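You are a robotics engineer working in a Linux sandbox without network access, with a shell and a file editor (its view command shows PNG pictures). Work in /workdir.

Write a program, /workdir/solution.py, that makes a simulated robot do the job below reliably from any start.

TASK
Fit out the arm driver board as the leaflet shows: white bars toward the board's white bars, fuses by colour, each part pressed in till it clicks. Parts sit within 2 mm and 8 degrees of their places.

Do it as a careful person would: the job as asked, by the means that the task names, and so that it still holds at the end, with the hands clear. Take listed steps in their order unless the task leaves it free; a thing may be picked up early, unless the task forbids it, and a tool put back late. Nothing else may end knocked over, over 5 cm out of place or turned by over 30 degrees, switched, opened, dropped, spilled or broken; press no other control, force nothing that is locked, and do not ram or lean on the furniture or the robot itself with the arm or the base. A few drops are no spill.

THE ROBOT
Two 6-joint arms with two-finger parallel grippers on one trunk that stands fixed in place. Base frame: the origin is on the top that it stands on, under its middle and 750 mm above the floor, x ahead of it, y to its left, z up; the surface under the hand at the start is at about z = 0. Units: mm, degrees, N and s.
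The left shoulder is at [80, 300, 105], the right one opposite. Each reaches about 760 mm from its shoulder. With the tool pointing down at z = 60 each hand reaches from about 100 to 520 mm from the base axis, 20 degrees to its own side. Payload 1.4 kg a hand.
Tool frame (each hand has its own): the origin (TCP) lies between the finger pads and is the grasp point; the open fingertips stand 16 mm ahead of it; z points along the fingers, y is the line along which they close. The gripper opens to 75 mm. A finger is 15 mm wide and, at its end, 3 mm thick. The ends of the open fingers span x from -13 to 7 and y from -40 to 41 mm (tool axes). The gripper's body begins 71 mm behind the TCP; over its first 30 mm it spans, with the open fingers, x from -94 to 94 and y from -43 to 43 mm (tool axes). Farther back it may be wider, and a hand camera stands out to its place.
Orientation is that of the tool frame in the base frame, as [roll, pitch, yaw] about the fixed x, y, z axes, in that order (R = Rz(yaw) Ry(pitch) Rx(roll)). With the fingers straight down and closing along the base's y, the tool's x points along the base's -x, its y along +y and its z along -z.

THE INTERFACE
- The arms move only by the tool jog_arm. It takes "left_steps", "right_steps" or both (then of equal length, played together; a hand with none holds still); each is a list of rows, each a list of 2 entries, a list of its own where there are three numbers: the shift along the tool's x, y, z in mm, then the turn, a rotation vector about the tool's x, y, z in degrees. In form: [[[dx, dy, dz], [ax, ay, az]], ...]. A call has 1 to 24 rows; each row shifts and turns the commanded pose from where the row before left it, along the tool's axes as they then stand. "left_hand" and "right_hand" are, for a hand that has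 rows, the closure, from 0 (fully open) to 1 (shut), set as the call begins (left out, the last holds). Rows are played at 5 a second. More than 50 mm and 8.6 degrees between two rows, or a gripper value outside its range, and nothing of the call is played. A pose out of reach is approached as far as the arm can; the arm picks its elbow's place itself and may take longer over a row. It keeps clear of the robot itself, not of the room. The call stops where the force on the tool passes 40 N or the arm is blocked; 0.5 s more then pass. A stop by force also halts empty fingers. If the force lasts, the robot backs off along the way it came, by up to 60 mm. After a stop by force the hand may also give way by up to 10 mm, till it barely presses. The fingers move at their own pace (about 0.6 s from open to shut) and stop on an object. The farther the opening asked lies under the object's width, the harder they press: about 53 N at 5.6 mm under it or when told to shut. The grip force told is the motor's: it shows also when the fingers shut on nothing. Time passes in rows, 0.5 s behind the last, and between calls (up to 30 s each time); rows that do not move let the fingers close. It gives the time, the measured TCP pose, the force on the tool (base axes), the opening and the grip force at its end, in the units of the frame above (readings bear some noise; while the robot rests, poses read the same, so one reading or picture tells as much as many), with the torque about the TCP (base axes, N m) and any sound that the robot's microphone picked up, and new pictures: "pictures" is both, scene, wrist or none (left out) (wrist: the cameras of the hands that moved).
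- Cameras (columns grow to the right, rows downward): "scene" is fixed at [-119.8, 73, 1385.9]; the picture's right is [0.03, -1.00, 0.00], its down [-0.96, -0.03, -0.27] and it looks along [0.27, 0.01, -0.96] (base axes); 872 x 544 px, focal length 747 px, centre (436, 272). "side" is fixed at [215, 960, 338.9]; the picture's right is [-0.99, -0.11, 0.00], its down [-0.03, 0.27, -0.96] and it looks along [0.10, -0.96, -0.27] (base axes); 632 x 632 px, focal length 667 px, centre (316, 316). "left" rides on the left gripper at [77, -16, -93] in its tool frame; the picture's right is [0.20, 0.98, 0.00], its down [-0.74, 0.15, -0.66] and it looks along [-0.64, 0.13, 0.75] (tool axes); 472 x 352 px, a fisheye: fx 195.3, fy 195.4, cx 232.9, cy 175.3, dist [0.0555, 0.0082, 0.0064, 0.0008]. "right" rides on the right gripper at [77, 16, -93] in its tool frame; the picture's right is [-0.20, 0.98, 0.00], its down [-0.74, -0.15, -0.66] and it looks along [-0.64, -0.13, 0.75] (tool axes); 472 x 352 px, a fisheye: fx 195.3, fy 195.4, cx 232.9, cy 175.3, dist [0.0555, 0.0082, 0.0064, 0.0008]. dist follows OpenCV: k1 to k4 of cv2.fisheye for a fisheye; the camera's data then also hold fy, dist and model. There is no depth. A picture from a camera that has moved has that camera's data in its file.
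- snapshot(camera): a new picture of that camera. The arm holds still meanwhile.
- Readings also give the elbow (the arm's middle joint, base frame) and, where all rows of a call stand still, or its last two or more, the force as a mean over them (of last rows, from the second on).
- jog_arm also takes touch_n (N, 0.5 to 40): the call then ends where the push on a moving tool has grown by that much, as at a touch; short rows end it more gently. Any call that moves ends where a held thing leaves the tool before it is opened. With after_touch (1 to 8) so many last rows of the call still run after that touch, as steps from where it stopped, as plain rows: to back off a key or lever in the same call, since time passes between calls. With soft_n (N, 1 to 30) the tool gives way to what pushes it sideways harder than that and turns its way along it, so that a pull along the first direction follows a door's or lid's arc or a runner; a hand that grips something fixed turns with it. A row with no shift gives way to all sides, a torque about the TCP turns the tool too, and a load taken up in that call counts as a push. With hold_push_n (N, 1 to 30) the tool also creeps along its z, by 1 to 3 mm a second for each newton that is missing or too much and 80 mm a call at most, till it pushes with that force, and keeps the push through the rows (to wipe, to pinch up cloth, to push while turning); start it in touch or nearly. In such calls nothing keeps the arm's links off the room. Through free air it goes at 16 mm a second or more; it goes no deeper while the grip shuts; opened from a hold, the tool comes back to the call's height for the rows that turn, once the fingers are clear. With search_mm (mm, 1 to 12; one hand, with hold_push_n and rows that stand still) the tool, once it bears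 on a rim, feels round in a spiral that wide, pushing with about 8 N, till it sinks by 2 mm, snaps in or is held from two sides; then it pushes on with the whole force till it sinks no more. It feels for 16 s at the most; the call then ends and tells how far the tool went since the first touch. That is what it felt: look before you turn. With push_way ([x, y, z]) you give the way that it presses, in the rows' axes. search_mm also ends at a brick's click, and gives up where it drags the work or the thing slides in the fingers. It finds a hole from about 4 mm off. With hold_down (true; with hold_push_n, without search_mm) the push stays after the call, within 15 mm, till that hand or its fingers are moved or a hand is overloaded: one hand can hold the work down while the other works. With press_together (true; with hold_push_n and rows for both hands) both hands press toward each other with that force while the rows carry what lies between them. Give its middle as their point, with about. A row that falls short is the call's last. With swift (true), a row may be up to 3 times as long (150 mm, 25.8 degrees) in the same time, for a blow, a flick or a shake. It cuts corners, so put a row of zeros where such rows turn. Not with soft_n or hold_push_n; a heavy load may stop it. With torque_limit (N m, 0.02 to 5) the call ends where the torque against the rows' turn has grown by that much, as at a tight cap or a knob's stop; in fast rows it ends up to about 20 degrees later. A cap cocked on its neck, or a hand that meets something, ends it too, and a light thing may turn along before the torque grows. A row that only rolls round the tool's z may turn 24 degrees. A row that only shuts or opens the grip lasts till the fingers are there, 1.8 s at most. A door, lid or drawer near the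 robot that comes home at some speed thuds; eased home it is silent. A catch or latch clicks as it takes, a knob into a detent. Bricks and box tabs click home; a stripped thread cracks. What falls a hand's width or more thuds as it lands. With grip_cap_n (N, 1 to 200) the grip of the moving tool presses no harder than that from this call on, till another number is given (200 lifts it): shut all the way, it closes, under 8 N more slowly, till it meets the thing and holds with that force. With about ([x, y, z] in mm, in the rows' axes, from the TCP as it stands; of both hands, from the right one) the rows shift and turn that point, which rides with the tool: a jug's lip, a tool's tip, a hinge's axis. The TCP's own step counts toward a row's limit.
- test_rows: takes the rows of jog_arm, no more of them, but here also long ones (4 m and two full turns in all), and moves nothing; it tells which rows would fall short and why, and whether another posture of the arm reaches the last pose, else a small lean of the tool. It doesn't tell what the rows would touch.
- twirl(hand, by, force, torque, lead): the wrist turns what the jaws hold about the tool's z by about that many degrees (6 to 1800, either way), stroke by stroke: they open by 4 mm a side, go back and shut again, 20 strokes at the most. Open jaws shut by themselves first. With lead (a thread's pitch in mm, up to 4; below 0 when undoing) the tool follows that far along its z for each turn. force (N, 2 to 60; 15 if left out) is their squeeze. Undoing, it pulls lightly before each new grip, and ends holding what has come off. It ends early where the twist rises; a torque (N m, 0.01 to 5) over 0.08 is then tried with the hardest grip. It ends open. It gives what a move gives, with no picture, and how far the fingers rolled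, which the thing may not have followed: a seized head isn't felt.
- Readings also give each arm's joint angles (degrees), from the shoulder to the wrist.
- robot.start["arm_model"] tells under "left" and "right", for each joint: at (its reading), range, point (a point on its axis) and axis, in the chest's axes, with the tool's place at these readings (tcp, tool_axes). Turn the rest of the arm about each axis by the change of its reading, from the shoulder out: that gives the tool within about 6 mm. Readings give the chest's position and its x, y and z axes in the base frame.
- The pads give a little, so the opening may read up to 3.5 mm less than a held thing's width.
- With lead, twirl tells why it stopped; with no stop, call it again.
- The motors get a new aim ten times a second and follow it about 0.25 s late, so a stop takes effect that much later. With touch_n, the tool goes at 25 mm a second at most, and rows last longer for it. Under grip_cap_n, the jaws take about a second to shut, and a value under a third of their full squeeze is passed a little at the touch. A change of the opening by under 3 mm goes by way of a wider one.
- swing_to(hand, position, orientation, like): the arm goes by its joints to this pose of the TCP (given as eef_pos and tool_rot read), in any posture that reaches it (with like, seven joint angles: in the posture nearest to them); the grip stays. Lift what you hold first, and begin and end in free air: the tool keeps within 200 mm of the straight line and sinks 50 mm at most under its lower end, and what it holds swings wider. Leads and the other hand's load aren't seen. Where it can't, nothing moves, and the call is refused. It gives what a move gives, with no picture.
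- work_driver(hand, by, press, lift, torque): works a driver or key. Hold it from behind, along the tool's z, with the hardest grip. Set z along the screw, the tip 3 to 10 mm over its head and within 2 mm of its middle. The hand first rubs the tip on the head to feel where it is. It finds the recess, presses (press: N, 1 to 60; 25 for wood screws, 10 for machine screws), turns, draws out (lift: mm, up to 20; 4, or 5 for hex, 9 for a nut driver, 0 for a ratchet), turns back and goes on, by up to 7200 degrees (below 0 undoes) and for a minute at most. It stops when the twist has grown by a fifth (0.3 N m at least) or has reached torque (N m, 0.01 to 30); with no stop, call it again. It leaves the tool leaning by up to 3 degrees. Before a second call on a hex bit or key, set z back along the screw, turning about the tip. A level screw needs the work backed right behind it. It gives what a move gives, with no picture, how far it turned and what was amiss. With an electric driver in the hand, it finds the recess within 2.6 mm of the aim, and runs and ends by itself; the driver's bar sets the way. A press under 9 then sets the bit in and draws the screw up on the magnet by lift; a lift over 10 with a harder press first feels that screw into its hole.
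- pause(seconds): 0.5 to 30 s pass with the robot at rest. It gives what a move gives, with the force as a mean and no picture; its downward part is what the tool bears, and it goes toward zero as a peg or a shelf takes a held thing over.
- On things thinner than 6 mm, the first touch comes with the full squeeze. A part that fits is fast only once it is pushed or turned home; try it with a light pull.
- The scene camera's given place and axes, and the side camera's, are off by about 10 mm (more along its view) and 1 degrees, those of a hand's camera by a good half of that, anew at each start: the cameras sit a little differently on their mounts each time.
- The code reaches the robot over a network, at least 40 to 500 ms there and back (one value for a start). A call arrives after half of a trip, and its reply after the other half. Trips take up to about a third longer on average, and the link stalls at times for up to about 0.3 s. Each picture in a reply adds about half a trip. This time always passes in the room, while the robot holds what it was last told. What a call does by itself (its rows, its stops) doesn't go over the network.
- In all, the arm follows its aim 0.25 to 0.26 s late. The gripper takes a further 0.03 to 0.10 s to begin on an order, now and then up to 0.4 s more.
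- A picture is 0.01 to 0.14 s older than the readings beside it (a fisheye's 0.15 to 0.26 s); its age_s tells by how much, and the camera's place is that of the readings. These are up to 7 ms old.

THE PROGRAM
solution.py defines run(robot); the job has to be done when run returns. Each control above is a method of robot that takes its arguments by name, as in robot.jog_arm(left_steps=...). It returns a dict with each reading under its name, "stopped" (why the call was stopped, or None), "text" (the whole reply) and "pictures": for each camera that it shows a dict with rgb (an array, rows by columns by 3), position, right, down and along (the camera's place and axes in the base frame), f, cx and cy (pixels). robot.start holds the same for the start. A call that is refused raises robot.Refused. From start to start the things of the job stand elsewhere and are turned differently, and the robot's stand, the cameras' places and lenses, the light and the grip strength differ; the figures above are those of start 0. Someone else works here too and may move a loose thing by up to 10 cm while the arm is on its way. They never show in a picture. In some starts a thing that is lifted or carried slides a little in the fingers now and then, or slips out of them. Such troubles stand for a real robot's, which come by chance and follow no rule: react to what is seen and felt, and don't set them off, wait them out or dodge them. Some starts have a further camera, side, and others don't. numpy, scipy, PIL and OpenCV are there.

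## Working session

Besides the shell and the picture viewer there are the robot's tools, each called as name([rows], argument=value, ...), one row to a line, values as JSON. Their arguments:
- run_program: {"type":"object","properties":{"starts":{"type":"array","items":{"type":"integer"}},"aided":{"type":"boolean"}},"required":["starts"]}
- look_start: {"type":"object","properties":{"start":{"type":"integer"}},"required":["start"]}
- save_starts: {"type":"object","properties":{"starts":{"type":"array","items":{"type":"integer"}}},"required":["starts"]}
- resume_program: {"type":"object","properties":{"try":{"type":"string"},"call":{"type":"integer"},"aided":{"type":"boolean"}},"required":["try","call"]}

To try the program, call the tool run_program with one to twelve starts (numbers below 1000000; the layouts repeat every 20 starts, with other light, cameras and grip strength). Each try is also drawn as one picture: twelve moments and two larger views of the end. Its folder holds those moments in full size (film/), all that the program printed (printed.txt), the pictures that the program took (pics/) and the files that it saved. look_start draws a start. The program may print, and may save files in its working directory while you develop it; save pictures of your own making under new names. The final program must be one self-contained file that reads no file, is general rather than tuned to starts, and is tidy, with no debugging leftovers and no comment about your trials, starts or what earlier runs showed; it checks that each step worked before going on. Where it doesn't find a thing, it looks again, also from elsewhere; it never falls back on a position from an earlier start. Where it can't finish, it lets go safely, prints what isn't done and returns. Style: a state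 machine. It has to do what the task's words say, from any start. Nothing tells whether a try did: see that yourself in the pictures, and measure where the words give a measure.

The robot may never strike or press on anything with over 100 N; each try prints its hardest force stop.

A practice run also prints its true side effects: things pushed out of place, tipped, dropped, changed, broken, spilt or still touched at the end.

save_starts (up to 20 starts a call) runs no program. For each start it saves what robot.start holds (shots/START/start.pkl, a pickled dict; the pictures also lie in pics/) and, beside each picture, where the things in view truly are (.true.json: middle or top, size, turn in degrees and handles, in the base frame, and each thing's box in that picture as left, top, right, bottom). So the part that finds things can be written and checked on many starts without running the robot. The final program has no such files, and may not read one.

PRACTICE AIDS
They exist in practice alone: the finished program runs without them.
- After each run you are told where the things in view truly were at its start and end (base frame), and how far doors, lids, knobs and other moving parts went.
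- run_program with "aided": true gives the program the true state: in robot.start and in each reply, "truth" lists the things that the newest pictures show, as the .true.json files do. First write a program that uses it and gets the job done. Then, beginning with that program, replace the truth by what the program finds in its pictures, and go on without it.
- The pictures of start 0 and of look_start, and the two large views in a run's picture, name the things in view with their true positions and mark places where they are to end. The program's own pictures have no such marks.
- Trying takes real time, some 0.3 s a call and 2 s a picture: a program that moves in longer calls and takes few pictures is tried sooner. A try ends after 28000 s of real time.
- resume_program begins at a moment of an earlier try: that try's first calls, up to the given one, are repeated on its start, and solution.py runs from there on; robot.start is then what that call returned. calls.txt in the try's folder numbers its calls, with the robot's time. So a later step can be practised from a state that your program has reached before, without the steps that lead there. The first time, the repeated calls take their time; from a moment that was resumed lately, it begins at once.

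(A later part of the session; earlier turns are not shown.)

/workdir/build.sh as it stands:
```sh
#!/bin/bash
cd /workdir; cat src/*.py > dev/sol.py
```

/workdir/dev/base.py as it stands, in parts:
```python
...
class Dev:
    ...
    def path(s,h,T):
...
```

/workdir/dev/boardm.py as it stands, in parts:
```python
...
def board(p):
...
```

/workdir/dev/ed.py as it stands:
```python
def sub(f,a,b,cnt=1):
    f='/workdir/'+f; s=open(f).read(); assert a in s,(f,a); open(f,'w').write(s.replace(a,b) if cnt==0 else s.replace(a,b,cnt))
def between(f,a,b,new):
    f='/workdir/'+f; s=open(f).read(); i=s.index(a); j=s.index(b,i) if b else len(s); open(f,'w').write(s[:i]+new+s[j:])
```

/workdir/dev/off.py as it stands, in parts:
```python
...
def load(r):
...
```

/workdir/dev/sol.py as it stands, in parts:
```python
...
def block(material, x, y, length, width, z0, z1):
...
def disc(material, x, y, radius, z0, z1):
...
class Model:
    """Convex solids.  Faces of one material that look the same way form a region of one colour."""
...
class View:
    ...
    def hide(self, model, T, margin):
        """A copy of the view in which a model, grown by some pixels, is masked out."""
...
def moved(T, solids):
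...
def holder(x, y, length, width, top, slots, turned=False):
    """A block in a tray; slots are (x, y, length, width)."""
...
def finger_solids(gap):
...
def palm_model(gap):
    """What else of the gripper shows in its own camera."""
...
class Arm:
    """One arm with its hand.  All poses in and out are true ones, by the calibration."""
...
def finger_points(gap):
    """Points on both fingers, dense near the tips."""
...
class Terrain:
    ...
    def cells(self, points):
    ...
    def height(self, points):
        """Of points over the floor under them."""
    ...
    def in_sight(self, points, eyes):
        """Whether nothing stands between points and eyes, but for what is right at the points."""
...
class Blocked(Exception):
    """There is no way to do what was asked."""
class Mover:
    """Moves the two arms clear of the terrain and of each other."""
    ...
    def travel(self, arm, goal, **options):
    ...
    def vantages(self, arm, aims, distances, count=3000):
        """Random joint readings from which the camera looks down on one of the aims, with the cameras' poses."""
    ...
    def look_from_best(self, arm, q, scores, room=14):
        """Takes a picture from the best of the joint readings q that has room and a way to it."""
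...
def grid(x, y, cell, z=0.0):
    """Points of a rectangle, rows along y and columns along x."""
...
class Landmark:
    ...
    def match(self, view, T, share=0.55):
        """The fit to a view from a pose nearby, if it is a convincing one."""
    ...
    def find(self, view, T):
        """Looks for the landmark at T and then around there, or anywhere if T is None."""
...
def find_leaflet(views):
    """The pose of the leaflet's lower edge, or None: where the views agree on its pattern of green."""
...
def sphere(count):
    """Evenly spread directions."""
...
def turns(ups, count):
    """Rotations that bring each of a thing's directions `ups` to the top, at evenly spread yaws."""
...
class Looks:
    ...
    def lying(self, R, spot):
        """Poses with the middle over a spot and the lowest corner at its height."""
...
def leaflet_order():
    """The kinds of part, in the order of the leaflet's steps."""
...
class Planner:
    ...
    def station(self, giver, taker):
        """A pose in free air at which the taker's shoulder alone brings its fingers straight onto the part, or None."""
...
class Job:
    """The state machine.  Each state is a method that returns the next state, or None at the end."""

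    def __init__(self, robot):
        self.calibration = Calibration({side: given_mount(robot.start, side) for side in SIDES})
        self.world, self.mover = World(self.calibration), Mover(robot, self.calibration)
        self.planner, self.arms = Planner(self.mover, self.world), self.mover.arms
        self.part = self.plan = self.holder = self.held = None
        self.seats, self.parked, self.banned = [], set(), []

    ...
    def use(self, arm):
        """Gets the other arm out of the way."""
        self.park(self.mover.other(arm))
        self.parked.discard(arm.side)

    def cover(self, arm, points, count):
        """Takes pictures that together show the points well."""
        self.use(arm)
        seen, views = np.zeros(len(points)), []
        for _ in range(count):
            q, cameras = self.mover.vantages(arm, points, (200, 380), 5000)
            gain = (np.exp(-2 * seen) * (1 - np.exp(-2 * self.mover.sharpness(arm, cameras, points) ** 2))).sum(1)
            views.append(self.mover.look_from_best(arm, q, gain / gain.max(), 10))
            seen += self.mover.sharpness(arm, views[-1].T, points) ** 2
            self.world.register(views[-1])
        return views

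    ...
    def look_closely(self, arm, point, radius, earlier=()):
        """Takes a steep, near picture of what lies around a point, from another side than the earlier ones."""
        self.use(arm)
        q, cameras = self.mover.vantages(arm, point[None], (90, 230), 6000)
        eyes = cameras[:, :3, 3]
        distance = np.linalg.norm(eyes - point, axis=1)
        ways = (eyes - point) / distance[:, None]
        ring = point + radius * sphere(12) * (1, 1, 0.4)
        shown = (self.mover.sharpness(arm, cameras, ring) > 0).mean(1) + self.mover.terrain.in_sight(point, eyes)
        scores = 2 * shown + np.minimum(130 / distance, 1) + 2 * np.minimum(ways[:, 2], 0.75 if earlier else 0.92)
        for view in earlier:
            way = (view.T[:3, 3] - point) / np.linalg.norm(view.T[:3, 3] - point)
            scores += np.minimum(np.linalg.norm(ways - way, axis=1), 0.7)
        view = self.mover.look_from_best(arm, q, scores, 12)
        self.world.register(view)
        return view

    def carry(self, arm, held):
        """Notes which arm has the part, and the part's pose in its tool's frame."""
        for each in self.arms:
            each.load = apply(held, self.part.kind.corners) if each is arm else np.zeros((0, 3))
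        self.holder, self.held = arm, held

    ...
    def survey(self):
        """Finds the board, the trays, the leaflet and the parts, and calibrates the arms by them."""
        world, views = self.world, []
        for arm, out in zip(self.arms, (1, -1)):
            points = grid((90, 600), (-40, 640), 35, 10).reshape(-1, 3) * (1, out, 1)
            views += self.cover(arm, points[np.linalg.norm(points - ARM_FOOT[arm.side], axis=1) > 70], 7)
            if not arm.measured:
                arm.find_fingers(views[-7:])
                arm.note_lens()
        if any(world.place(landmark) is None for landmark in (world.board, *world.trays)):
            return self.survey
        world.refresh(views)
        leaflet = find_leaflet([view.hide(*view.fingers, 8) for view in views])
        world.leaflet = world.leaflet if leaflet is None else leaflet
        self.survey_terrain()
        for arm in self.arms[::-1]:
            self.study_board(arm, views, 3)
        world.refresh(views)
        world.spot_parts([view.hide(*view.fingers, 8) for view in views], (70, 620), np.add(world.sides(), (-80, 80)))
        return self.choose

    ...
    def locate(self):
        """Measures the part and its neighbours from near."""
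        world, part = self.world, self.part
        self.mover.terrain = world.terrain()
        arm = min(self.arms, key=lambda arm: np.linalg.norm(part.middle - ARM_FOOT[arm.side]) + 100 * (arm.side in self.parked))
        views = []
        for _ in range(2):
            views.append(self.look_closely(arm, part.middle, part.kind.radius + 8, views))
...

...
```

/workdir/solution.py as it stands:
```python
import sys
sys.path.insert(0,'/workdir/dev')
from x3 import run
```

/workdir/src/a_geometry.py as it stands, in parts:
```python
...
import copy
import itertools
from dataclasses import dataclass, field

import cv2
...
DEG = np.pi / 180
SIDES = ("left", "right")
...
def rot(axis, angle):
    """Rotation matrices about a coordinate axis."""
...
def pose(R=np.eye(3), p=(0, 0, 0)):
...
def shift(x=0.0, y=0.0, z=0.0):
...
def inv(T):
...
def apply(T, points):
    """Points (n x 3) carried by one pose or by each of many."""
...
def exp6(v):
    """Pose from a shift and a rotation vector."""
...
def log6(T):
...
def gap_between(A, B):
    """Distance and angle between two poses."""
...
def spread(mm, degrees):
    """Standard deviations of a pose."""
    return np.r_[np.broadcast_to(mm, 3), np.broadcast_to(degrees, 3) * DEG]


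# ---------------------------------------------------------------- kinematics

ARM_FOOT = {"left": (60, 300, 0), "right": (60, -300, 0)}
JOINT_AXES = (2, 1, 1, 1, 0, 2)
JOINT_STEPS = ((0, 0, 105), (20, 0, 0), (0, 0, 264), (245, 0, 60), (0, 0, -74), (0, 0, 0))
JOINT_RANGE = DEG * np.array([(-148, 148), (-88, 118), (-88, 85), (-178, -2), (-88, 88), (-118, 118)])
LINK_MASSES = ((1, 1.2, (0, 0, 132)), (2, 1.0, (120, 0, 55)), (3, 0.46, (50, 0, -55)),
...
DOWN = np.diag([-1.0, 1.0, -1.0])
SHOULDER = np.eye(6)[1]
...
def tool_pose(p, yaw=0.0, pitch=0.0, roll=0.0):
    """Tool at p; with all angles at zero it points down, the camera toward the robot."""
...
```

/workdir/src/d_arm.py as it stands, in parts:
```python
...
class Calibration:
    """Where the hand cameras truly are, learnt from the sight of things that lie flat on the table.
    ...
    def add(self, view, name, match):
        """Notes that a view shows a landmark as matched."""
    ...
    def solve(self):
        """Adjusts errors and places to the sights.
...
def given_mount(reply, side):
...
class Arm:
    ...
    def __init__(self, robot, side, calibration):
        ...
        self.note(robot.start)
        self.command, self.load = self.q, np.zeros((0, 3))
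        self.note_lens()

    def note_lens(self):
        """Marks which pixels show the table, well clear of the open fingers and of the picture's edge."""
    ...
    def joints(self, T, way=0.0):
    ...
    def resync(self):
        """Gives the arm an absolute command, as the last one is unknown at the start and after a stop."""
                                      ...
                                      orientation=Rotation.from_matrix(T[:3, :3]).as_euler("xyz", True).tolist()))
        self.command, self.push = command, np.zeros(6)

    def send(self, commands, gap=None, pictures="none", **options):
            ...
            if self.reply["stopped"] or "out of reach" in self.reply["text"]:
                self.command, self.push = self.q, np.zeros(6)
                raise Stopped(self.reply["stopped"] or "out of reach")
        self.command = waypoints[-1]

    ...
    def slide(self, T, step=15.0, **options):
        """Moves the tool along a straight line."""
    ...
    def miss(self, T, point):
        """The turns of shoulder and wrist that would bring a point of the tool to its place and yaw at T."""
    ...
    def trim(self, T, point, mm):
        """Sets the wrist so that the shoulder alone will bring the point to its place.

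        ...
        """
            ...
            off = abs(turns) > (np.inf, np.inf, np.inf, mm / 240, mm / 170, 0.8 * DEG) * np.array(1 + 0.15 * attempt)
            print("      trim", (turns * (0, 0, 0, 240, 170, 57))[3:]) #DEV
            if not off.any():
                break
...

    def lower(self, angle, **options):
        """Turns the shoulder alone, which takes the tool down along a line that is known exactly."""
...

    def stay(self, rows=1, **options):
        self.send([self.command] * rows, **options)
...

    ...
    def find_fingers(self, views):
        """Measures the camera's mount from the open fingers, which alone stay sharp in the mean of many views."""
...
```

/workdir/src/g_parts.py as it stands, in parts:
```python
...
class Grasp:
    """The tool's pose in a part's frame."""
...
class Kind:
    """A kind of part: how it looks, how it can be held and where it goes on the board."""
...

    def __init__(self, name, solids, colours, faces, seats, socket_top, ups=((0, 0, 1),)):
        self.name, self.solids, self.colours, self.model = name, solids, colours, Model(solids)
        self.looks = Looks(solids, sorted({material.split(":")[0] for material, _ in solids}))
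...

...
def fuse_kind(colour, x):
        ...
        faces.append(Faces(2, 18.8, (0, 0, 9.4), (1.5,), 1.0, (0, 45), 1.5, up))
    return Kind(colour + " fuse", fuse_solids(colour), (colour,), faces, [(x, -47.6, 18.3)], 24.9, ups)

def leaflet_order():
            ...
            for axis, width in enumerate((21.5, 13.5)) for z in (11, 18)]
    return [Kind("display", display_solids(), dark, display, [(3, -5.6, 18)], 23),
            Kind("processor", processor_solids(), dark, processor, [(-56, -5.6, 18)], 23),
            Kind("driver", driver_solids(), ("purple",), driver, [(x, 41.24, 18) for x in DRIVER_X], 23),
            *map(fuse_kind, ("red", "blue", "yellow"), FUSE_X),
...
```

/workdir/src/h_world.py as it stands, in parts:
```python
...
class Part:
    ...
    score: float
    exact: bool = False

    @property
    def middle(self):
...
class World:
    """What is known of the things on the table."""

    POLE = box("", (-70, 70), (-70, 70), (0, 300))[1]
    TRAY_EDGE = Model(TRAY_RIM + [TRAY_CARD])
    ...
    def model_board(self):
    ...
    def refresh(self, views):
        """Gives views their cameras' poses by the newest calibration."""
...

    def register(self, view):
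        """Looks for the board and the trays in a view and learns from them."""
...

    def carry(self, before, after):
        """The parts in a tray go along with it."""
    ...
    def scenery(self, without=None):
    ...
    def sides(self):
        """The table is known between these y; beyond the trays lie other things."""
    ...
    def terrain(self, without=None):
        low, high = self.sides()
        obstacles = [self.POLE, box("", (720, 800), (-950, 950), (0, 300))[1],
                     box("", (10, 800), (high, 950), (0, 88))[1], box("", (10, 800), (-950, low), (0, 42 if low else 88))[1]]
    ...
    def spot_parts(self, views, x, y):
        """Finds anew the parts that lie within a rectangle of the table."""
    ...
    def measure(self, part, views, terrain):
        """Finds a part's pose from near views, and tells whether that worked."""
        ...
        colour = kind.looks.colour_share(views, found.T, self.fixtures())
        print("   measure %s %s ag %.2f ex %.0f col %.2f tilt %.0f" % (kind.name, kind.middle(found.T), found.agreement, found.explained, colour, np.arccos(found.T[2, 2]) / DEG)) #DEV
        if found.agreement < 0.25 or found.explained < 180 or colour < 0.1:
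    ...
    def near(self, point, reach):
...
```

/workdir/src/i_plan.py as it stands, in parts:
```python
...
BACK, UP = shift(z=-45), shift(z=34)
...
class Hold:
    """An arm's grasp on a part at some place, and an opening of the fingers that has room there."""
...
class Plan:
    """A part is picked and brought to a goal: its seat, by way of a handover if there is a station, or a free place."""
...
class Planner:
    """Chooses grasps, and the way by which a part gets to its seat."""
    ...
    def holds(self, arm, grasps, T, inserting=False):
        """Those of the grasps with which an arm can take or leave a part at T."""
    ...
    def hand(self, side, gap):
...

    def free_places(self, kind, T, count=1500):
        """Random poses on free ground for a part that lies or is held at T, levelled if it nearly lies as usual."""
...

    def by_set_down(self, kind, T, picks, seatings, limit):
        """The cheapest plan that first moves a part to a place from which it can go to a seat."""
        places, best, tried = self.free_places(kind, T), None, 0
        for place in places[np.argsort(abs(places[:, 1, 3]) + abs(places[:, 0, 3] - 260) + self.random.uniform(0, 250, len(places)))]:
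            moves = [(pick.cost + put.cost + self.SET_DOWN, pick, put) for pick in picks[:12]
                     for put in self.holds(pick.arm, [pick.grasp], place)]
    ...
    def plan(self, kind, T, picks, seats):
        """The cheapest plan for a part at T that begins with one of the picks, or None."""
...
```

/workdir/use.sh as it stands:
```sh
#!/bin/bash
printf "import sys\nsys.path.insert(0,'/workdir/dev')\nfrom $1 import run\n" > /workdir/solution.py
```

View /workdir/start0/pics/000_scene.png

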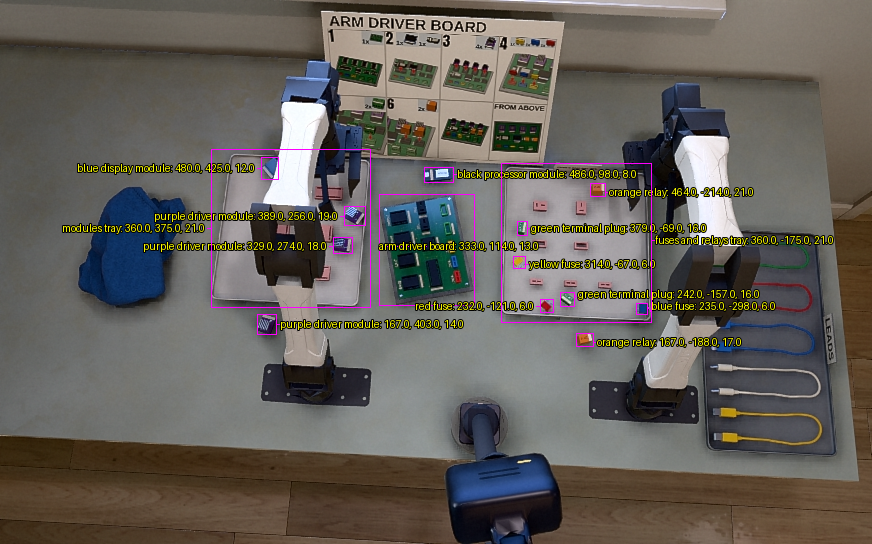

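```bash
cd /workdir && cat > src/j_job.py <<'EOF'


# -------------------------------------------------------------------- the job

class Job:
    """The state machine.  Each state is a method that returns the next state, or None at the end."""

    PATIENCE = 30  # setbacks for each seat
    SLIPS = exp6([(x, 0, z, 0, turn * DEG, 0) for x, z, turn in ((0, 0, 0), (0, 4, 0), (4, 1, 0), (-4, 1, 0),
                                                                  (0, 1, 12), (0, 1, -12))])
    AIMS = ((0, 0), (0, 0), (0.9, 0), (-0.9, 0), (0, 0.9), (0, -0.9))

    def __init__(self, robot):
        self.robot, self.calibration = robot, Calibration({side: given_mount(robot.start, side) for side in SIDES})
        self.world, self.mover = World(self.calibration), Mover(robot, self.calibration)
        self.planner, self.arms = Planner(self.mover, self.world), self.mover.arms
        self.kind = self.part = self.plan = self.board = self.last_seen = None
        self.holder = self.held = self.width = None
        self.parked, self.failed, self.setbacks = set(), [], Counter()
        self.misses, self.reviews = 0, 0

    def run(self):
        state = self.start
        while state:
            state = self.step(state)

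    def step(self, state):
        try:
            return state()
        except (Stopped, Blocked, self.robot.Refused) as trouble:
            self.setback(f"{state.__name__}: {trouble}")
            return self.recover if self.setbacks[self.kind] < 5 * self.PATIENCE else self.report

    # ---- helpers

    def setback(self, reason, weight=1):
        print(f"{self.kind.name if self.kind else 'table'}: {reason}")
        self.setbacks[self.kind] += weight

    def given_up(self, kind):
        return self.setbacks[kind] > self.PATIENCE * (np.sqrt(len(kind.seats)) if kind else 1)

    def survey_terrain(self, without=None):
        self.mover.terrain = self.world.terrain(without)

    def park(self, arm):
        if arm.side not in self.parked:
            out = 1 if arm.side == "left" else -1
            self.mover.travel(arm, arm.joints(tool_pose((250, 480 * out, 170), 45 * out * DEG, -20 * DEG))[0])
            self.parked.add(arm.side)

    def use(self, arm):
        """Gets the other arm out of the way."""
        self.park(self.mover.other(arm))
        self.parked.discard(arm.side)

    def nearest_arm(self, point):
        return min(self.arms, key=lambda arm: np.linalg.norm(point - ARM_FOOT[arm.side]) + 100 * (arm.side in self.parked))

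    def cover(self, arm, points, count, distances=(200, 380)):
        """Takes pictures that together show the points well."""
        self.use(arm)
        seen, views = np.zeros(len(points)), []
        for _ in range(count):
            q, cameras = self.mover.vantages(arm, points, distances, 5000)
            gain = (np.exp(-2 * seen) * (1 - np.exp(-2 * self.mover.sharpness(arm, cameras, points) ** 2))).sum(1)
            views.append(self.mover.look_from_best(arm, q, gain / gain.max(), 10))
            seen += self.mover.sharpness(arm, views[-1].T, points) ** 2
            self.world.register(views[-1])
        return views

    def study_board(self, arm, views, count):
        """Looks at the board from postures unlike those so far."""
        self.use(arm)
        for _ in range(count):
            points = apply(self.world.place(self.world.board), grid((-80, 81), (-60, 61), 40, 15).reshape(-1, 3))
            q, cameras = self.mover.vantages(arm, points.mean(0)[None], (150, 330))
            known = [view.q for view in views if view.side == arm.side] + [arm.q]
            novelty = np.linalg.norm(q[:, None] - known, axis=2).min(1)
            sharpness = np.minimum(self.mover.sharpness(arm, cameras, points), 0.9).mean(1)
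            views.append(self.mover.look_from_best(arm, q, sharpness + 0.4 * np.minimum(novelty, 1.2)))
            self.world.register(views[-1])

    def look_closely(self, arm, point, radius, earlier=()):
        """Takes a steep, near picture of what lies around a point, from another side than the earlier ones."""
        self.use(arm)
        q, cameras = self.mover.vantages(arm, point[None], (90, 230), 6000)
        eyes = cameras[:, :3, 3]
        distance = np.linalg.norm(eyes - point, axis=1)
        ways = (eyes - point) / distance[:, None]
        ring = point + radius * sphere(12) * (1, 1, 0.4)
        shown = (self.mover.sharpness(arm, cameras, ring) > 0).mean(1) + self.mover.terrain.in_sight(point, eyes)
        scores = 2 * shown + np.minimum(130 / distance, 1) + 2 * np.minimum(ways[:, 2], 0.75 if earlier else 0.92)
        for view in earlier:
            way = (view.T[:3, 3] - point) / np.linalg.norm(view.T[:3, 3] - point)
            scores += np.minimum(np.linalg.norm(ways - way, axis=1), 0.7)
        view = self.mover.look_from_best(arm, q, scores, 12)
        self.world.register(view)
        return view

    def carry(self, arm, held):
        """Notes which arm has the part, and the part's pose in its tool's frame."""
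        for each in self.arms:
            each.load = apply(held, self.kind.corners) if each is arm else np.zeros((0, 3))
        self.holder, self.held = arm, held

    def grip(self, hold, T):
        """Shuts the fingers on the part at T.  Returns its pose in the tool's frame, or None if they missed."""
        arm, grasp = hold.arm, hold.grasp
        error = log6(inv(arm.T) @ T @ grasp.T) * (1, 0, 1, 0, 1, 0)
        arm.stay(5, gap=0)
        self.dev("grip", "gap %.1f of %.1f, error %s" % (arm.gap, grasp.width, error / spread(1, 1))) #DEV
        if -3.2 < arm.gap - grasp.width < 1.8:
            return exp6(error) @ inv(grasp.T)
        self.setback(f"the fingers stopped at {arm.gap:.1f} mm, not at {grasp.width:.1f} mm")
        self.leave(arm, hold.gap)
        return None

    def leave(self, arm, gap):
        """Opens the fingers and draws them back.  Returns the view from there."""
        arm.stay(3, gap=gap)
        return arm.slide(arm.T @ BACK, free=False, still=2, pictures="wrist")

    def see_held(self, view, doubt=1.0, scenery=()):
        """Measures the part's pose in the hand.  It may have slid, but stays flat against the pads."""
        tool, pads = view.fingers[1], shift(z=10)

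        def fitted(held, mm, degrees):
            return fit([view], self.kind.model, tool @ held, carried_spread(inv(pads) @ held, mm, degrees),
                       ((2, 3), (1, 6)), [view.fingers, *scenery], stiffness=2)

        found = fitted(self.held, doubt * np.array([0.4, 0.2, 0.4]), doubt * np.array([0.4, 1, 0.4]))
        slid = max((fitted(pads @ slip @ inv(pads) @ self.held, (3, 0.3, 3), (0.7, 8, 0.7)) for slip in self.SLIPS),
                   key=lambda each: each.explained)
        self.dev("held", found, tool @ self.held, slid) #DEV
        self.carry(self.holder, inv(tool) @ (slid if slid.explained > 1.1 * found.explained + 15 else found).T)

    def see_board(self, view, T):
        """Measures the board's pose past the fingers and the part at T.  Returns the fit, or None."""
        found = self.world.board.match(view.hide(*view.fingers, 4).hide(self.kind.model, T, 4), self.board, 0.15)
        self.dev("board", found, self.board) #DEV
        if found and found.agreement > 0.55:
            self.board = found.T
            return found
        return None

    def see_both(self, view):
        """Measures the board and the part over it; False if the board is not there any more."""
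        before = self.board
        if not self.see_board(view, view.fingers[1] @ self.held):
            return False
        self.see_held(view, 0.7, [(self.world.board.model, self.board)])
        self.dev("offset", self.offset() / spread(1, 1)) #DEV
        return gap_between(before @ self.plan.goal, self.board @ self.plan.goal)[0] < 8

    def see_offered(self, view, T):
        """Measures the pose of the part in the other hand, near T, together with the fingers that hold it."""
        giver, model = self.holder, self.kind.model
        fingers = moved(inv(self.held), finger_solids(giver.gap))
        view = view.hide(palm_model(giver.gap), T @ inv(self.held), 6)
        both = fit([view], Model(self.kind.solids + fingers), T, spread(3, 1.2), ((4, 4), (2, 4), (1, 4)),
                   [view.fingers], stiffness=2)
        found = fit([view], model, both.T, spread(0.7, 1), ((1, 6),), [view.fingers, (Model(fingers), both.T)], stiffness=2)
        self.dev("both", both, T) #DEV
        self.dev("offered", found, both.T) #DEV
        return found.T

    def offset(self):
        """Of the part in hand from its seat."""
        return log6(inv(self.board @ self.plan.goal) @ self.holder.T @ self.held)

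    def over_seat(self, height, x=0.0, y=0.0):
        """The tool's pose with the part's pins at a height over their socket."""
        return self.board @ self.plan.goal @ shift(x, y, self.kind.travel + height) @ inv(self.held)

    def push(self, newtons):
        """Presses the part toward the board and tells whether it clicked."""
        arm = self.holder
        arm.stay(12, hold_push_n=newtons, push_way=(arm.T[:3, :3].T @ -self.board[:3, 2]).tolist())
        self.dev("push", "%d N, offset %s" % (newtons, self.offset() / spread(1, 1))) #DEV
        return "snap" in arm.reply.get("heard", "")

    def free_seats(self):
        return [seat for seat in self.world.seats if seat.kind is self.kind and not seat.taken]

    # ---- states: finding things

    def start(self):
        self.survey_terrain()
        for arm in self.arms:
            arm.resync()
        return self.survey

    def survey(self):
        """Finds the board, the trays, the leaflet and the parts, and calibrates the arms by them."""
        world, views = self.world, []
        for arm, out in zip(self.arms, (1, -1)):
            if arm.gap < arm.OPEN - 2:
                self.park(arm)
                arm.stay(3, gap=arm.OPEN)
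            points = grid((90, 600), (-40, 640), 35, 10).reshape(-1, 3) * (1, out, 1)
            views += self.cover(arm, points[np.linalg.norm(points - ARM_FOOT[arm.side], axis=1) > 70], 7)
            if not arm.measured:
                arm.find_fingers(views[-7:])
                arm.note_lens()
        if not world.complete():
            self.setback("the board or a tray was not found", 8)
            return self.report if self.given_up(self.kind) else self.survey
        world.refresh(views)
        leaflet = find_leaflet([view.hide(*view.fingers, 8) for view in views])
        world.leaflet = world.leaflet if leaflet is None else leaflet
        self.survey_terrain()
        for arm in self.arms[::-1]:
            self.study_board(arm, views, 3)
        world.refresh(views)
        world.spot_parts([view.hide(*view.fingers, 8) for view in views], (70, 620), np.add(world.sides(), (-80, 80)))
        return self.choose

    def choose(self):
        """Takes a part of the first step of the leaflet that is not done."""
        kinds = [seat.kind for seat in self.world.seats if not seat.taken and not self.given_up(seat.kind)]
        if not kinds:
            return self.review
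        self.kind = min(kinds, key=lambda kind: (kind.step, self.setbacks[kind] // 8))
        parts = [part for part in self.world.parts if part.kind is self.kind]
        if not parts:
            self.setback("none is in sight", 5)
            return self.survey
        self.part = min(parts, key=lambda part: (part.shunned, -part.score))
        return self.locate

    def locate(self):
        """Measures the part and its neighbours from near."""
        world, part, views = self.world, self.part, []
        if self.given_up(self.kind):
            return self.choose
        self.survey_terrain()
        arm = self.nearest_arm(part.middle)
        for _ in range(2):
            views.append(self.look_closely(arm, part.middle, part.kind.radius + 8, views))
        world.refresh(views)
        views = [view.hide(*view.fingers, 4) for view in views]
        if not world.measure(part, views, self.mover.terrain):
            self.setback("it is not where it was")
            world.parts.remove(part)
            self.last_seen = part.middle
            return self.search
        for neighbour in world.near(part.middle, 110):
            if neighbour is not part:
                world.measure(neighbour, views, self.mover.terrain)
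        return self.decide

    def search(self):
        """Looks all over the table around the place where the part was last."""
        world, (x, y) = self.world, self.last_seen[:2, None] + (-135, 135)
        self.survey_terrain()
        views = self.cover(self.nearest_arm(self.last_seen), grid(x, y, 20, 10).reshape(-1, 3), 4, (160, 300))
        world.refresh(views)
        world.spot_parts([view.hide(*view.fingers, 5) for view in views], x, y)
        return self.choose

    def find_board(self):
        """Looks for the board from higher up, with the part in hand."""
        self.setback("the board is not where it was")
        points = apply(self.world.place(self.world.board), grid((-170, 171), (-150, 151), 30, 15).reshape(-1, 3))
        self.cover(self.holder, points, 2, (240, 380))
        return self.route

    # ---- states: moving a part

    def decide(self):
        """Chooses a grasp on the part."""
        part = self.part
        self.survey_terrain(part)
        picks = self.planner.picks(part.kind.grasps, part.T)
        for pick in picks:
            pick.cost += sum(pick.arm is other.arm and pick.grasp.T[:3, 1] @ other.grasp.T[:3, 1] > 0.9
                             for other in self.failed)
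        self.plan = self.planner.plan(part.kind, part.T, sorted(picks, key=lambda pick: pick.cost), self.free_seats())
        self.dev("plan", self.plan) #DEV
        if self.plan:
            return self.pick
        self.setback("no way to take it to its seat", 4)
        part.shunned += 1
        return self.choose

    def pick(self):
        """Checks from just over the part that it is still there, takes it and lifts it."""
        part, hold = self.part, self.plan.pick
        arm, kind = hold.arm, part.kind
        self.survey_terrain()
        self.use(arm)
        view = self.mover.travel(arm, arm.joints(part.T @ hold.grasp.T @ BACK)[0], gap=hold.gap, still=3, pictures="wrist")
        found = fit([view], kind.model, part.T, carried_spread(pose(part.T[:3, :3]), (2.5, 2.5, 0.7), (1, 1, 2.5)),
                    ((2, 4), (1, 6)), [*self.world.scenery(part), view.fingers], stiffness=2)
        self.dev("hover", found, part.T) #DEV
        if found.agreement < 0.3 or found.explained < 120 or gap_between(part.T, found.T)[0] > 7:
            self.setback("it has moved")
            return self.locate
        part.T, self.failed = found.T, self.failed + [hold]
        target = part.T @ hold.grasp.T
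        on_floor = self.mover.terrain.height(apply(target, finger_points(hold.grasp.width))).min() < 1.5
        arm.slide(target @ shift(z=-18))
        arm.settle(target, (0, 0, TIP), 0.4 + 0.08 * (hold.gap - hold.grasp.width), 3.0 * on_floor)
        self.dev("at", arm.T, target) #DEV
        held = self.grip(hold, part.T)
        if held is None:
            return self.locate
        self.world.parts.remove(part)
        self.carry(arm, held)
        self.width = hold.grasp.width
        self.survey_terrain()
        self.see_held(arm.slide(UP @ arm.T, free=False, still=2, pictures="wrist"), 3)
        return self.route

    def route(self):
        """Chooses what to do with the part as it is held now."""
        if self.holder.gap < self.width - 3.5:
            return self.lose
        self.survey_terrain()
        hold = Hold(self.holder, Grasp(inv(self.held), self.width, slack=1), self.width, 0)
        self.plan = not self.given_up(self.kind) and self.planner.plan(self.kind, self.part.T, [hold], self.free_seats())
        self.dev("plan", self.plan) #DEV
        if not self.plan:
            self.setback("no way to its seat as it is held", 2)
            return self.let_go
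        if self.plan.station is not None:
            return self.hand_over
        return self.insert if self.plan.seat else self.set_down

    def hand_over(self):
        """One hand holds the part out, and the other takes it."""
        giver, hold = self.holder, self.plan.put
        taker, play = hold.arm, hold.grasp.width + 9
        self.use(giver)
        self.see_held(self.mover.travel(giver, giver.joints(self.plan.station @ inv(self.held))[0], still=2, pictures="wrist"))
        self.parked.clear()
        T = giver.T @ self.held
        view = self.mover.travel(taker, taker.joints(T @ hold.grasp.T @ shift(z=-70))[0], gap=play, still=3, pictures="wrist")
        T = self.see_offered(view, T)
        T = self.see_offered(taker.slide(T @ hold.grasp.T @ shift(z=-26), still=2, pictures="wrist"), T)
        taker.settle(T @ hold.grasp.T, (0, 0, TIP), 0.5, rise=12)
        self.dev("at", taker.T, T @ hold.grasp.T) #DEV
        held = self.grip(hold, T)
        if held is None:
            taker.slide(taker.T @ BACK)
            return self.route
        self.carry(taker, held)
        giver.stay(3, gap=self.width + 9)
        giver.slide(giver.T @ shift(z=-70), free=False)
        self.width = hold.grasp.width
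        self.see_held(taker.stay(1, pictures="wrist"), 3)
        return self.route

    def set_down(self):
        """Puts the part down on free ground."""
        arm, goal = self.holder, self.plan.goal
        self.use(arm)
        self.see_held(self.mover.travel(arm, arm.joints(UP @ goal @ inv(self.held))[0], still=2, pictures="wrist"))
        arm.settle(goal @ inv(self.held), self.held[:3, 3], 3, 1.5)
        self.part.T, self.part.exact = goal, False
        self.world.parts.append(self.part)
        self.carry(None, None)
        self.leave(arm, self.plan.put.gap)
        return self.locate

    def let_go(self):
        """Puts the part down wherever that can be done."""
        self.plan = self.planner.anywhere(self.kind, Hold(self.holder, Grasp(inv(self.held), self.width, slack=1), 0, 0))
        return self.set_down

    def lose(self):
        self.setback("it slipped out of the fingers")
        self.last_seen = self.holder.T[:3, 3]
        self.carry(None, None)
        return self.search

    # ---- states: fitting a part

    def insert(self):
        """Carries the part over its seat and measures both."""
        arm, world = self.holder, self.world
        self.use(arm)
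        self.board = expected = world.place(world.board)
        view = self.mover.travel(arm, arm.joints(self.over_seat(30))[0], still=2, pictures="wrist")
        found = self.see_board(view, view.fingers[1] @ self.held)
        if not found:
            return self.find_board
        self.board = world.learn(world.board, view, found)
        self.see_held(view, 1, [(world.board.model, self.board)])
        self.misses = 0
        distance, angle = gap_between(expected @ self.plan.goal, self.board @ self.plan.goal)
        lean = np.linalg.norm(self.offset()[3:5])
        return self.align if distance < 8 and angle < 5 * DEG and lean < 8 * DEG else self.route

    def align(self):
        """Sets the pins on their slots."""
        arm, aim = self.holder, self.AIMS[self.misses % len(self.AIMS)]
        if not self.see_both(arm.halt_over(self.over_seat(0, *aim), 6, still=2, pictures="wrist")):
            arm.slide(UP @ arm.T)
            return self.route
        target = self.over_seat(0, *aim)
        arm.trim(target, self.held[:3, 3], 0.4)
        arm.lower(arm.miss(target, self.held[:3, 3])[1] + 0.2 * DEG)
        self.dev("low", self.offset() / spread(1, 1)) #DEV
        return self.press

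    def press(self):
        """Presses the part in: harder only if it is seen to have entered its socket."""
        arm = self.holder
        clicked = self.push(16)
        if not clicked:
            arm.resync()
            clicked = self.see_both(arm.stay(1, pictures="wrist")) and self.offset()[2] < self.kind.travel - 2 and self.push(30)
        arm.resync()
        if clicked:
            return self.release
        self.misses += 1
        self.setback("it did not click", 0.5)
        arm.slide(shift(z=18) @ arm.T, free=False)
        if self.misses < 2 * len(self.AIMS):
            return self.align
        arm.slide(shift(z=18) @ arm.T)
        return self.let_go

    def release(self):
        """Lets go of the part and checks that it stays in its seat."""
        arm, seat, world = self.holder, self.plan.seat, self.world
        self.carry(None, None)
        seat.taken = True
        view = self.leave(arm, self.plan.put.gap)
        self.see_board(view, self.board @ seat.T)
        found = fit([view], self.kind.model, self.board @ seat.T, spread((0.3, 0.3, 3), 1), ((2, 3), (1, 6)),
                    [view.fingers, (world.board.model, self.board)], stiffness=2)
        self.dev("seated", found, self.board @ seat.T) #DEV
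        world.model_board()
        self.failed = []
        return self.choose

    def recover(self):
        """Frees a hand that was stopped, and goes on with whatever is in hand."""
        for arm in self.arms:
            if arm.stopped:
                arm.resync()
                if self.holder is arm:
                    arm.slide(UP @ arm.T, free=False)
                else:
                    self.leave(arm, min(arm.gap + 6, arm.OPEN))
        if self.holder:
            return self.route
        return self.choose if self.world.parts else self.survey

    # ---- states: the end

    def review(self):
        return self.finish

    def finish(self):
        self.survey_terrain()
        for arm in self.arms:
            self.park(arm)
        return self.report

    def report(self):
        missing = [seat.kind.name for seat in self.world.seats if not seat.taken]
        print("Not fitted: " + ", ".join(missing) if missing else "All parts are fitted.")


def run(robot):
    Job(robot).run()
EOF
cat > tmp/e1.py <<'EOF'
from ed import *
sub('src/a_geometry.py','import itertools\n','import itertools\nfrom collections import Counter\n')
sub('src/a_geometry.py','''np.broadcast_to(degrees, 3) * DEG]
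''','''np.broadcast_to(degrees, 3) * DEG]


def carried_spread(T, mm, degrees):
    """The covariance, in a pose's own axes, of errors along and about the axes that the pose is given in."""
    back = T[:3, :3].T
    change = np.block([[back, back @ np.cross(T[:3, 3], np.eye(3))], [np.zeros((3, 3)), back]])
    return change @ np.diag(spread(mm, degrees) ** 2) @ change.T
''')
sub('src/d_arm.py','self.command, self.load = self.q, np.zeros((0, 3))','self.command, self.load, self.stopped = self.q, np.zeros((0, 3)), False')
sub('src/d_arm.py','self.command, self.push = command, np.zeros(6)','self.command, self.push, self.stopped = command, np.zeros(6), False')
sub('src/d_arm.py','''                self.command, self.push = self.q, np.zeros(6)
''','''                self.command, self.push, self.stopped = self.q, np.zeros(6), True
''')
sub('src/d_arm.py','''            print("      trim", (turns * (0, 0, 0, 240, 170, 57))[3:]) #DEV
''','''            dprint("      trim", (turns * (0, 0, 0, 240, 170, 57))[3:]) #DEV
''')
sub('src/d_arm.py','''    def stay(self''','''    def lever(self, T):
        """How far the fingertips at T are from the shoulder's axis."""
        out = apply(T, [(0, 0, TIP)])[0] - ARM_FOOT[self.side]
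        return np.hypot(np.hypot(out[0], out[1]) - 20, out[2] - 105)

    def halt_over(self, T, rise, **options):
        """Goes to where the shoulder alone has some mm left to bring the tool to T."""
        return self.slide(self.tool(self.joints(T)[0] - SHOULDER * rise / self.lever(T)), 12, **options)

    def settle(self, T, point, mm, beyond=0.0, rise=5.0):
        """Brings a point of the tool to within some mm of its place at T, or on beyond it if nothing is in the way."""
        self.halt_over(T, rise)
        self.trim(T, point, mm)
        self.lower(self.miss(T, point)[1] + beyond / self.lever(T))

    def stay(self''')
sub('src/g_parts.py','def __init__(self, name, solids, colours, faces, seats, socket_top, ups=((0, 0, 1),)):\n        self.name, self.solids, self.colours, self.model = name, solids, colours, Model(solids)',
 'def __init__(self, step, name, solids, colours, faces, seats, socket_top, ups=((0, 0, 1),)):\n        self.step, self.name, self.solids, self.colours, self.model = step, name, solids, colours, Model(solids)')
for k,n in (('colour + " fuse"',4),('"display"',2),('"processor"',2),('"driver"',3),('"plug"',5),('"relay"',6)): sub('src/g_parts.py','Kind(%s,'%k,'Kind(%d, %s,'%(n,k))
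sub('src/h_world.py','    exact: bool = False\n','    exact: bool = False\n    shunned: int = 0  # how often no plan was found for it\n')
sub('src/h_world.py','''    POLE = box("", (-70, 70), (-70, 70), (0, 300))[1]''','''    POLE = [disc("", 0, 0, 52, 0, 60)[1], disc("", 0, 0, 36, 0, 300)[1]]''')
sub('src/h_world.py','obstacles = [self.POLE, ','obstacles = [*self.POLE, ')
between('src/h_world.py','    def register(','    def carry(','''    def complete(self):
        return all(self.place(landmark) is not None for landmark in (self.board, *self.trays))

    def learn(self, landmark, view, found):
        """Takes a landmark's fit to a view into the calibration.  Returns its pose as the view then shows it."""
        seen, before = inv(view.T) @ found.T, self.place(landmark)
        self.calibration.add(view, landmark.name, found)
        self.calibration.solve()
        self.refresh([view])
        if before is not None and landmark in self.trays:
            self.carry(before, self.place(landmark))
        return view.T @ seen

    def register(self, view):
        """Looks for the board and the trays in a view and learns from them."""
        for landmark in (self.board, *self.trays):
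            if found := landmark.find(view.hide(*view.fingers, 4 if view.sure else 12), self.place(landmark)):
                self.learn(landmark, view, found)

''')
sub('src/h_world.py','        print("   measure','        dprint("   measure')
between('src/i_plan.py','    def free_places(','    def by_set_down(','''    def free_places(self, kind, rotations, count=1500):
        """Random poses on free ground, with a part turned about the vertical from one of the rotations."""
        terrain = self.mover.terrain
        spots = self.random.uniform((140, -380, 0), (470, 380, 0), (count, 3))
        spots[:, 2] = terrain.floor[terrain.cells(spots)]
        spots = spots[(terrain.distance(spots) - kind.radius > 10) & (spots[:, 2] < 10)]
        yaws = self.random.uniform(-np.pi, np.pi, len(spots))
        places = kind.looks.lying(rot(2, yaws) @ self.random.choice(rotations, len(spots)), spots)
        return places[np.argsort(abs(spots[:, 1]) + abs(spots[:, 0] - 260) + self.random.uniform(0, 250, len(spots)))]

    def anywhere(self, kind, hold):
        """A plan to put down a part that is held: as it usually lies, or else as it hangs under the hand."""
        for rotations in (turns(kind.ups, 1), [DOWN @ hold.grasp.T[:3, :3].T]):
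            for place in self.free_places(kind, rotations):
                for put in self.holds(hold.arm, [hold.grasp], place):
                    if put.cost < 2:
                        return Plan(put.cost, hold, put, place)
        raise Blocked("no place to put it down")

''')
between('src/i_plan.py','        places, best, tried = self.free_places','            moves = [','''        rotations, best, tried = list(turns(kind.ups, 1)), None, 0
        if (np.dot(kind.ups, T[2, :3]) < np.cos(45 * DEG)).all():
            rotations.append(T[:3, :3])
        for place in self.free_places(kind, rotations):
''')
EOF
PYTHONPATH=dev python3 tmp/e1.py && python3 - <<'EOF'
import numpy as np
p=np.array([1.,2,3]); w=np.array([.3,-.2,.5])
print(np.cross(p,np.eye(3))@w, np.cross(w,p))
EOF
```

```text
[-1.6 -0.4  0.8] [-1.6 -0.4  0.8]
```

```bash
cd /workdir && df -h . | tail -1 && cat > dev/h.py <<'EOF'
"""dev harness: logging, state pickles, resume"""
from sol import *
import sol,pickle,time,glob,io,os,traceback,sys
np.set_printoptions(precision=2,suppress=True,linewidth=170)
D6=lambda T:log6(T)/spread(1,1)
LOG=[None]
def dprint(*a):
    if LOG[0]: print(*a,file=LOG[0],flush=True)
    else: print(*a)
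sol.dprint=dprint
KNOWN=('stopped','text','time_s','eef_pos','tool_rot','force','torque','gap','angles','elbow','position','axes','pictures','truth','taken','arm_model')
class Rob:
    def __init__(s,robot,n=0): s.robot=robot; s.start=robot.start; s.Refused=robot.Refused; s.n=n; s.truth=robot.start.get('truth') or []; s.last=robot.start; s.trace=[]
    def __getattr__(s,name):
        def call(**k):
            try: r=getattr(s.robot,name)(**k)
            except s.Refused as e: dprint('   ! refused',name,e); raise
            s.n+=1; s.last=r; s.truth=r.get('truth') or s.truth
            s.trace.append((s.n,name,k,{a:b for a,b in r.items() if a not in('pictures','truth')}))
            for key in r:
                if not key.endswith(KNOWN) and 'allow' not in key: dprint('   !',s.n,key,':',str(r[key])[:200])
            if r.get('stopped'): dprint('   !',s.n,'stopped',r['stopped'])
            return r
        return call
class P(pickle.Pickler):
    def persistent_id(s,o):
        if isinstance(o,Rob): return ('robot',)
        if isinstance(o,Kind): return ('kind',o.name)
        if isinstance(o,Terrain): return ('none',)
        if isinstance(o,np.ndarray) and o.ndim==3 and o.shape[2]==3 and o.shape[0]>300: return ('none',)
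class U(pickle.Unpickler):
    def persistent_load(s,p): return s.rob if p[0]=='robot' else None if p[0]=='none' else KINDS[p[1]]
KL=leaflet_order(); KINDS={k.name:k for k in KL}; sol.leaflet_order=lambda:KL
def load_state(f,rob=None):
    u=U(open(f,'rb')); u.rob=rob; return u.load()
VIEWS=[]
_view=Arm.view
def view(s):
    v=_view(s); r=s.robot
    if isinstance(r,Rob): VIEWS.append(dict(n=r.n,side=s.side,q=s.q,way=s.way,gap=s.gap,T=v.T,tool=v.fingers[1],truth=r.truth,pic={k:x for k,x in s.reply['pictures'][s.side].items() if k!='rgb'})); v.n=r.n
    return v
Arm.view=view
def desc(p):
    if not p: return 'NONE'
    h=lambda x:'%s w%.0f g%.0f c%.1f p%s z%s'%(x.arm.side[0],x.grasp.width,x.gap-x.grasp.width,x.cost,x.grasp.T[:3,3].round(),x.grasp.T[:3,2].round(1))
    return '%.1f %s | %s | %s'%(p.cost,'hand%s'%p.station[:3,3].round() if p.station is not None else 'seat%s'%p.goal[:2,3].round() if p.seat else 'down%s'%p.goal[:2,3].round(),h(p.pick),h(p.put))
FITS=[]
class Dev(Job):
    def dev(s,tag,a,b=None,c=None):
        n=s.rob.n
        if tag=='plan': dprint('   plan',desc(a))
        elif isinstance(a,Fit):
            m=a.matches[0]; dprint('   %d %s d%s ag %.2f ex %.0f'%(n,tag,D6(inv(b)@a.T),a.agreement,a.explained)+(' | slid d%s ex %.0f'%(D6(inv(a.T)@c.T),c.explained) if c and c.explained>1.04*a.explained else ''))
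            I=m.patch.image; im=np.hstack([np.clip(I,0,1)**.8,np.clip(I-m.rest,0,1)**.8])*255; cv2.imwrite('m/%03d_%s.png'%(n,tag),im[...,::-1].astype(np.uint8))
            FITS.append((n,tag,s.kind and s.kind.name,a.T,b))
        elif a is None: dprint('   %d %s NONE'%(n,tag))
        elif b is not None: dprint('   %d %s d%s'%(n,tag,D6(inv(b)@a)))
        else: dprint('   %d %s'%(n,tag),a)
    def setback(s,reason,weight=1):
        dprint('   ** %d %s'%(s.rob.n,reason)); s.setbacks[s.kind]+=weight; s.notes=getattr(s,'notes',[])+['%d %s %s'%(s.rob.n,s.kind and s.kind.name[:4],reason[:28])]
    SAVE=('choose','decide','route','align','review')
    LIMIT=1400
    def step(s,state):
        name=state.__name__
        dprint('[%d %.0fs cpu %.0f] %s %s'%(s.rob.n,s.rob.last['time_s'],time.process_time(),name,s.kind.name if s.kind else ''))
        if name in s.SAVE:
            s.state=name; P(open('st/%03d_%s_%.1f.pkl'%(s.rob.n,name,s.rob.last['time_s']),'wb')).dump((s.rob.n,s.rob.last['time_s'],s.__dict__))
        if s.rob.n>s.LIMIT or os.path.exists('/workdir/STOP') or os.path.exists('STOP'): return None
        nxt=super().step(state)
        if name in('survey','search'):
            for p in s.world.parts: dprint('    ',p.kind.name,p.middle,'%.0f'%p.score)
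        return nxt
def main(robot,cls=Dev,state=None):
    rob=Rob(robot); LOG[0]=open('dev.txt','w'); os.makedirs('m',exist_ok=True); os.makedirs('st',exist_ok=True); job=None
    try:
        if robot.start['time_s']>0:
            f=sorted(glob.glob('/workdir/runs/*_start%s/st/*_%.1f.pkl'%(os.getcwd().split('start')[-1],robot.start['time_s'])),key=os.path.getmtime)
            run0=f[0].split('/')[3]; f=[x for x in f if x.split('/')[3]==run0][0]
            job=cls.__new__(cls); n,t,d=load_state(f,rob); job.__dict__=d; rob.n=n; job.notes=[]; dprint('resumed',f); job.survey_terrain()
            if hasattr(job,'resumed'): job.resumed()
            st=getattr(job,state or job.state)
            while st: st=job.step(st)
        else: job=cls(rob); job.rob=rob; job.run()
    except Exception: traceback.print_exc(file=sys.stdout)
    finally:
        pickle.dump((VIEWS,rob.trace,FITS),open('log.pkl','wb')); N=getattr(job,'notes',[])
        print(rob.n,'calls, cpu %.0f;'%time.process_time(),len(N),'setbacks:','; '.join(N[:14]))
def run(robot): main(robot)
EOF
./build.sh && ./use.sh h && export OMP_NUM_THREADS=1 OPENBLAS_NUM_THREADS=1 && python3 tmp/p.py 2
```

```text
/dev/vda        252G  3.0G   79G   4% /
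2 D3 S1 H4 S1 D3 S3 D7 H5 H4 S0 S0 D4 S0 24s
```

run_program(starts=[2], aided=true)

```text
start 2: the program ran to its end; ended at 3800 s after 1401 calls; force stops 1, the hardest at 40 N; side effects: hub relay0 is still touched; picture: runs/019_start2/film.png
truly, at the start (base frame, mm): arm driver board middle [313.0, -55.0, 13.0], turned -100.0 degrees; purple driver module middle [337.0, 58.0, 12.0], turned -91.0 degrees; purple driver module middle [180.0, -68.0, 14.0], turned -137.0 degrees; purple driver module middle [311.0, 299.0, 18.0], turned -180.0 degrees; purple driver module middle [260.0, 193.0, 19.0], turned 169.0 degrees; black processor module middle [476.0, 144.0, 12.0], turned -119.0 degrees; blue display module middle [422.0, 348.0, 13.0], turned -17.0 degrees; orange relay middle [480.0, -14.0, 17.0], turned 120.0 degrees; green terminal plug middle [444.0, -206.0, 16.0], turned -13.0 degrees; orange relay middle [191.0, -355.0, 17.0], turned 115.0 degrees; green terminal plug middle [326.0, -397.0, 16.0], turned -90.0 degrees; red fuse middle [235.0, -342.0, 6.0], turned 83.0 degrees; blue fuse middle [217.0, -427.0, 11.0], turned 90.0 degrees; yellow fuse middle [185.0, -250.0, 2.0], turned 38.0 degrees; fuses and relays tray middle [360.0, -325.0, 21.0], turned -90.0 degrees; modules tray middle [360.0, 225.0, 21.0], turned -90.0 degrees
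truly, at the end (base frame, mm): arm driver board middle [313.0, -55.0, 13.0], turned -100.0 degrees; purple driver module middle [350.0, -84.0, 32.0], turned -100.0 degrees; purple driver module middle [343.0, -127.0, 32.0], turned -99.0 degrees; purple driver module middle [358.0, -40.0, 32.0], turned -100.0 degrees; purple driver module middle [365.0, 3.0, 31.0], turned -100.0 degrees; black processor module middle [316.0, 1.0, 26.0], turned -99.0 degrees; blue display module middle [187.0, 0.0, 8.0], turned -130.0 degrees; orange relay middle [297.0, -132.0, 93.0], turned -101.0 degrees; green terminal plug middle [261.0, -72.0, 28.0], turned -98.0 degrees; orange relay middle [300.0, -97.0, 34.0], turned -100.0 degrees; green terminal plug middle [255.0, -112.0, 28.0], turned -99.0 degrees; red fuse middle [278.0, 24.0, 28.0], turned -100.0 degrees; blue fuse middle [273.0, -5.0, 28.0], turned 80.0 degrees; yellow fuse middle [290.0, -30.0, 17.0], turned -154.0 degrees; blue t-shirt middle [311.0, 522.0, 28.0], its own corners (two of the hem, then the upper outer ends) [[252.0, 470.0, 2.0], [290.0, 558.0, 1.0], [369.0, 458.0, 1.0], [327.0, 475.0, 37.0]], the middle of its top edge [335.0, 485.0, 29.0], 22% lying open; fuses and relays tray middle [362.0, -319.0, 21.0], turned -91.0 degrees
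1401 calls, cpu 552; 88 setbacks: 37 disp the board is not where it wa; 40 disp the board is not where it wa; 46 disp the board is not where it wa; 49 disp the board is not where it wa; 52 disp the board is not where it wa; 55 disp the board is not where it wa; 58 disp the board is not where it wa; 62 disp the board is not where it wa; 68 disp the board is not where it wa; 71 disp the board is not where it wa; 76 disp the board is not where it wa; 81 disp the board is not where it wa; 84 disp the board is not where it wa; 89 disp the board is not where it wa
```

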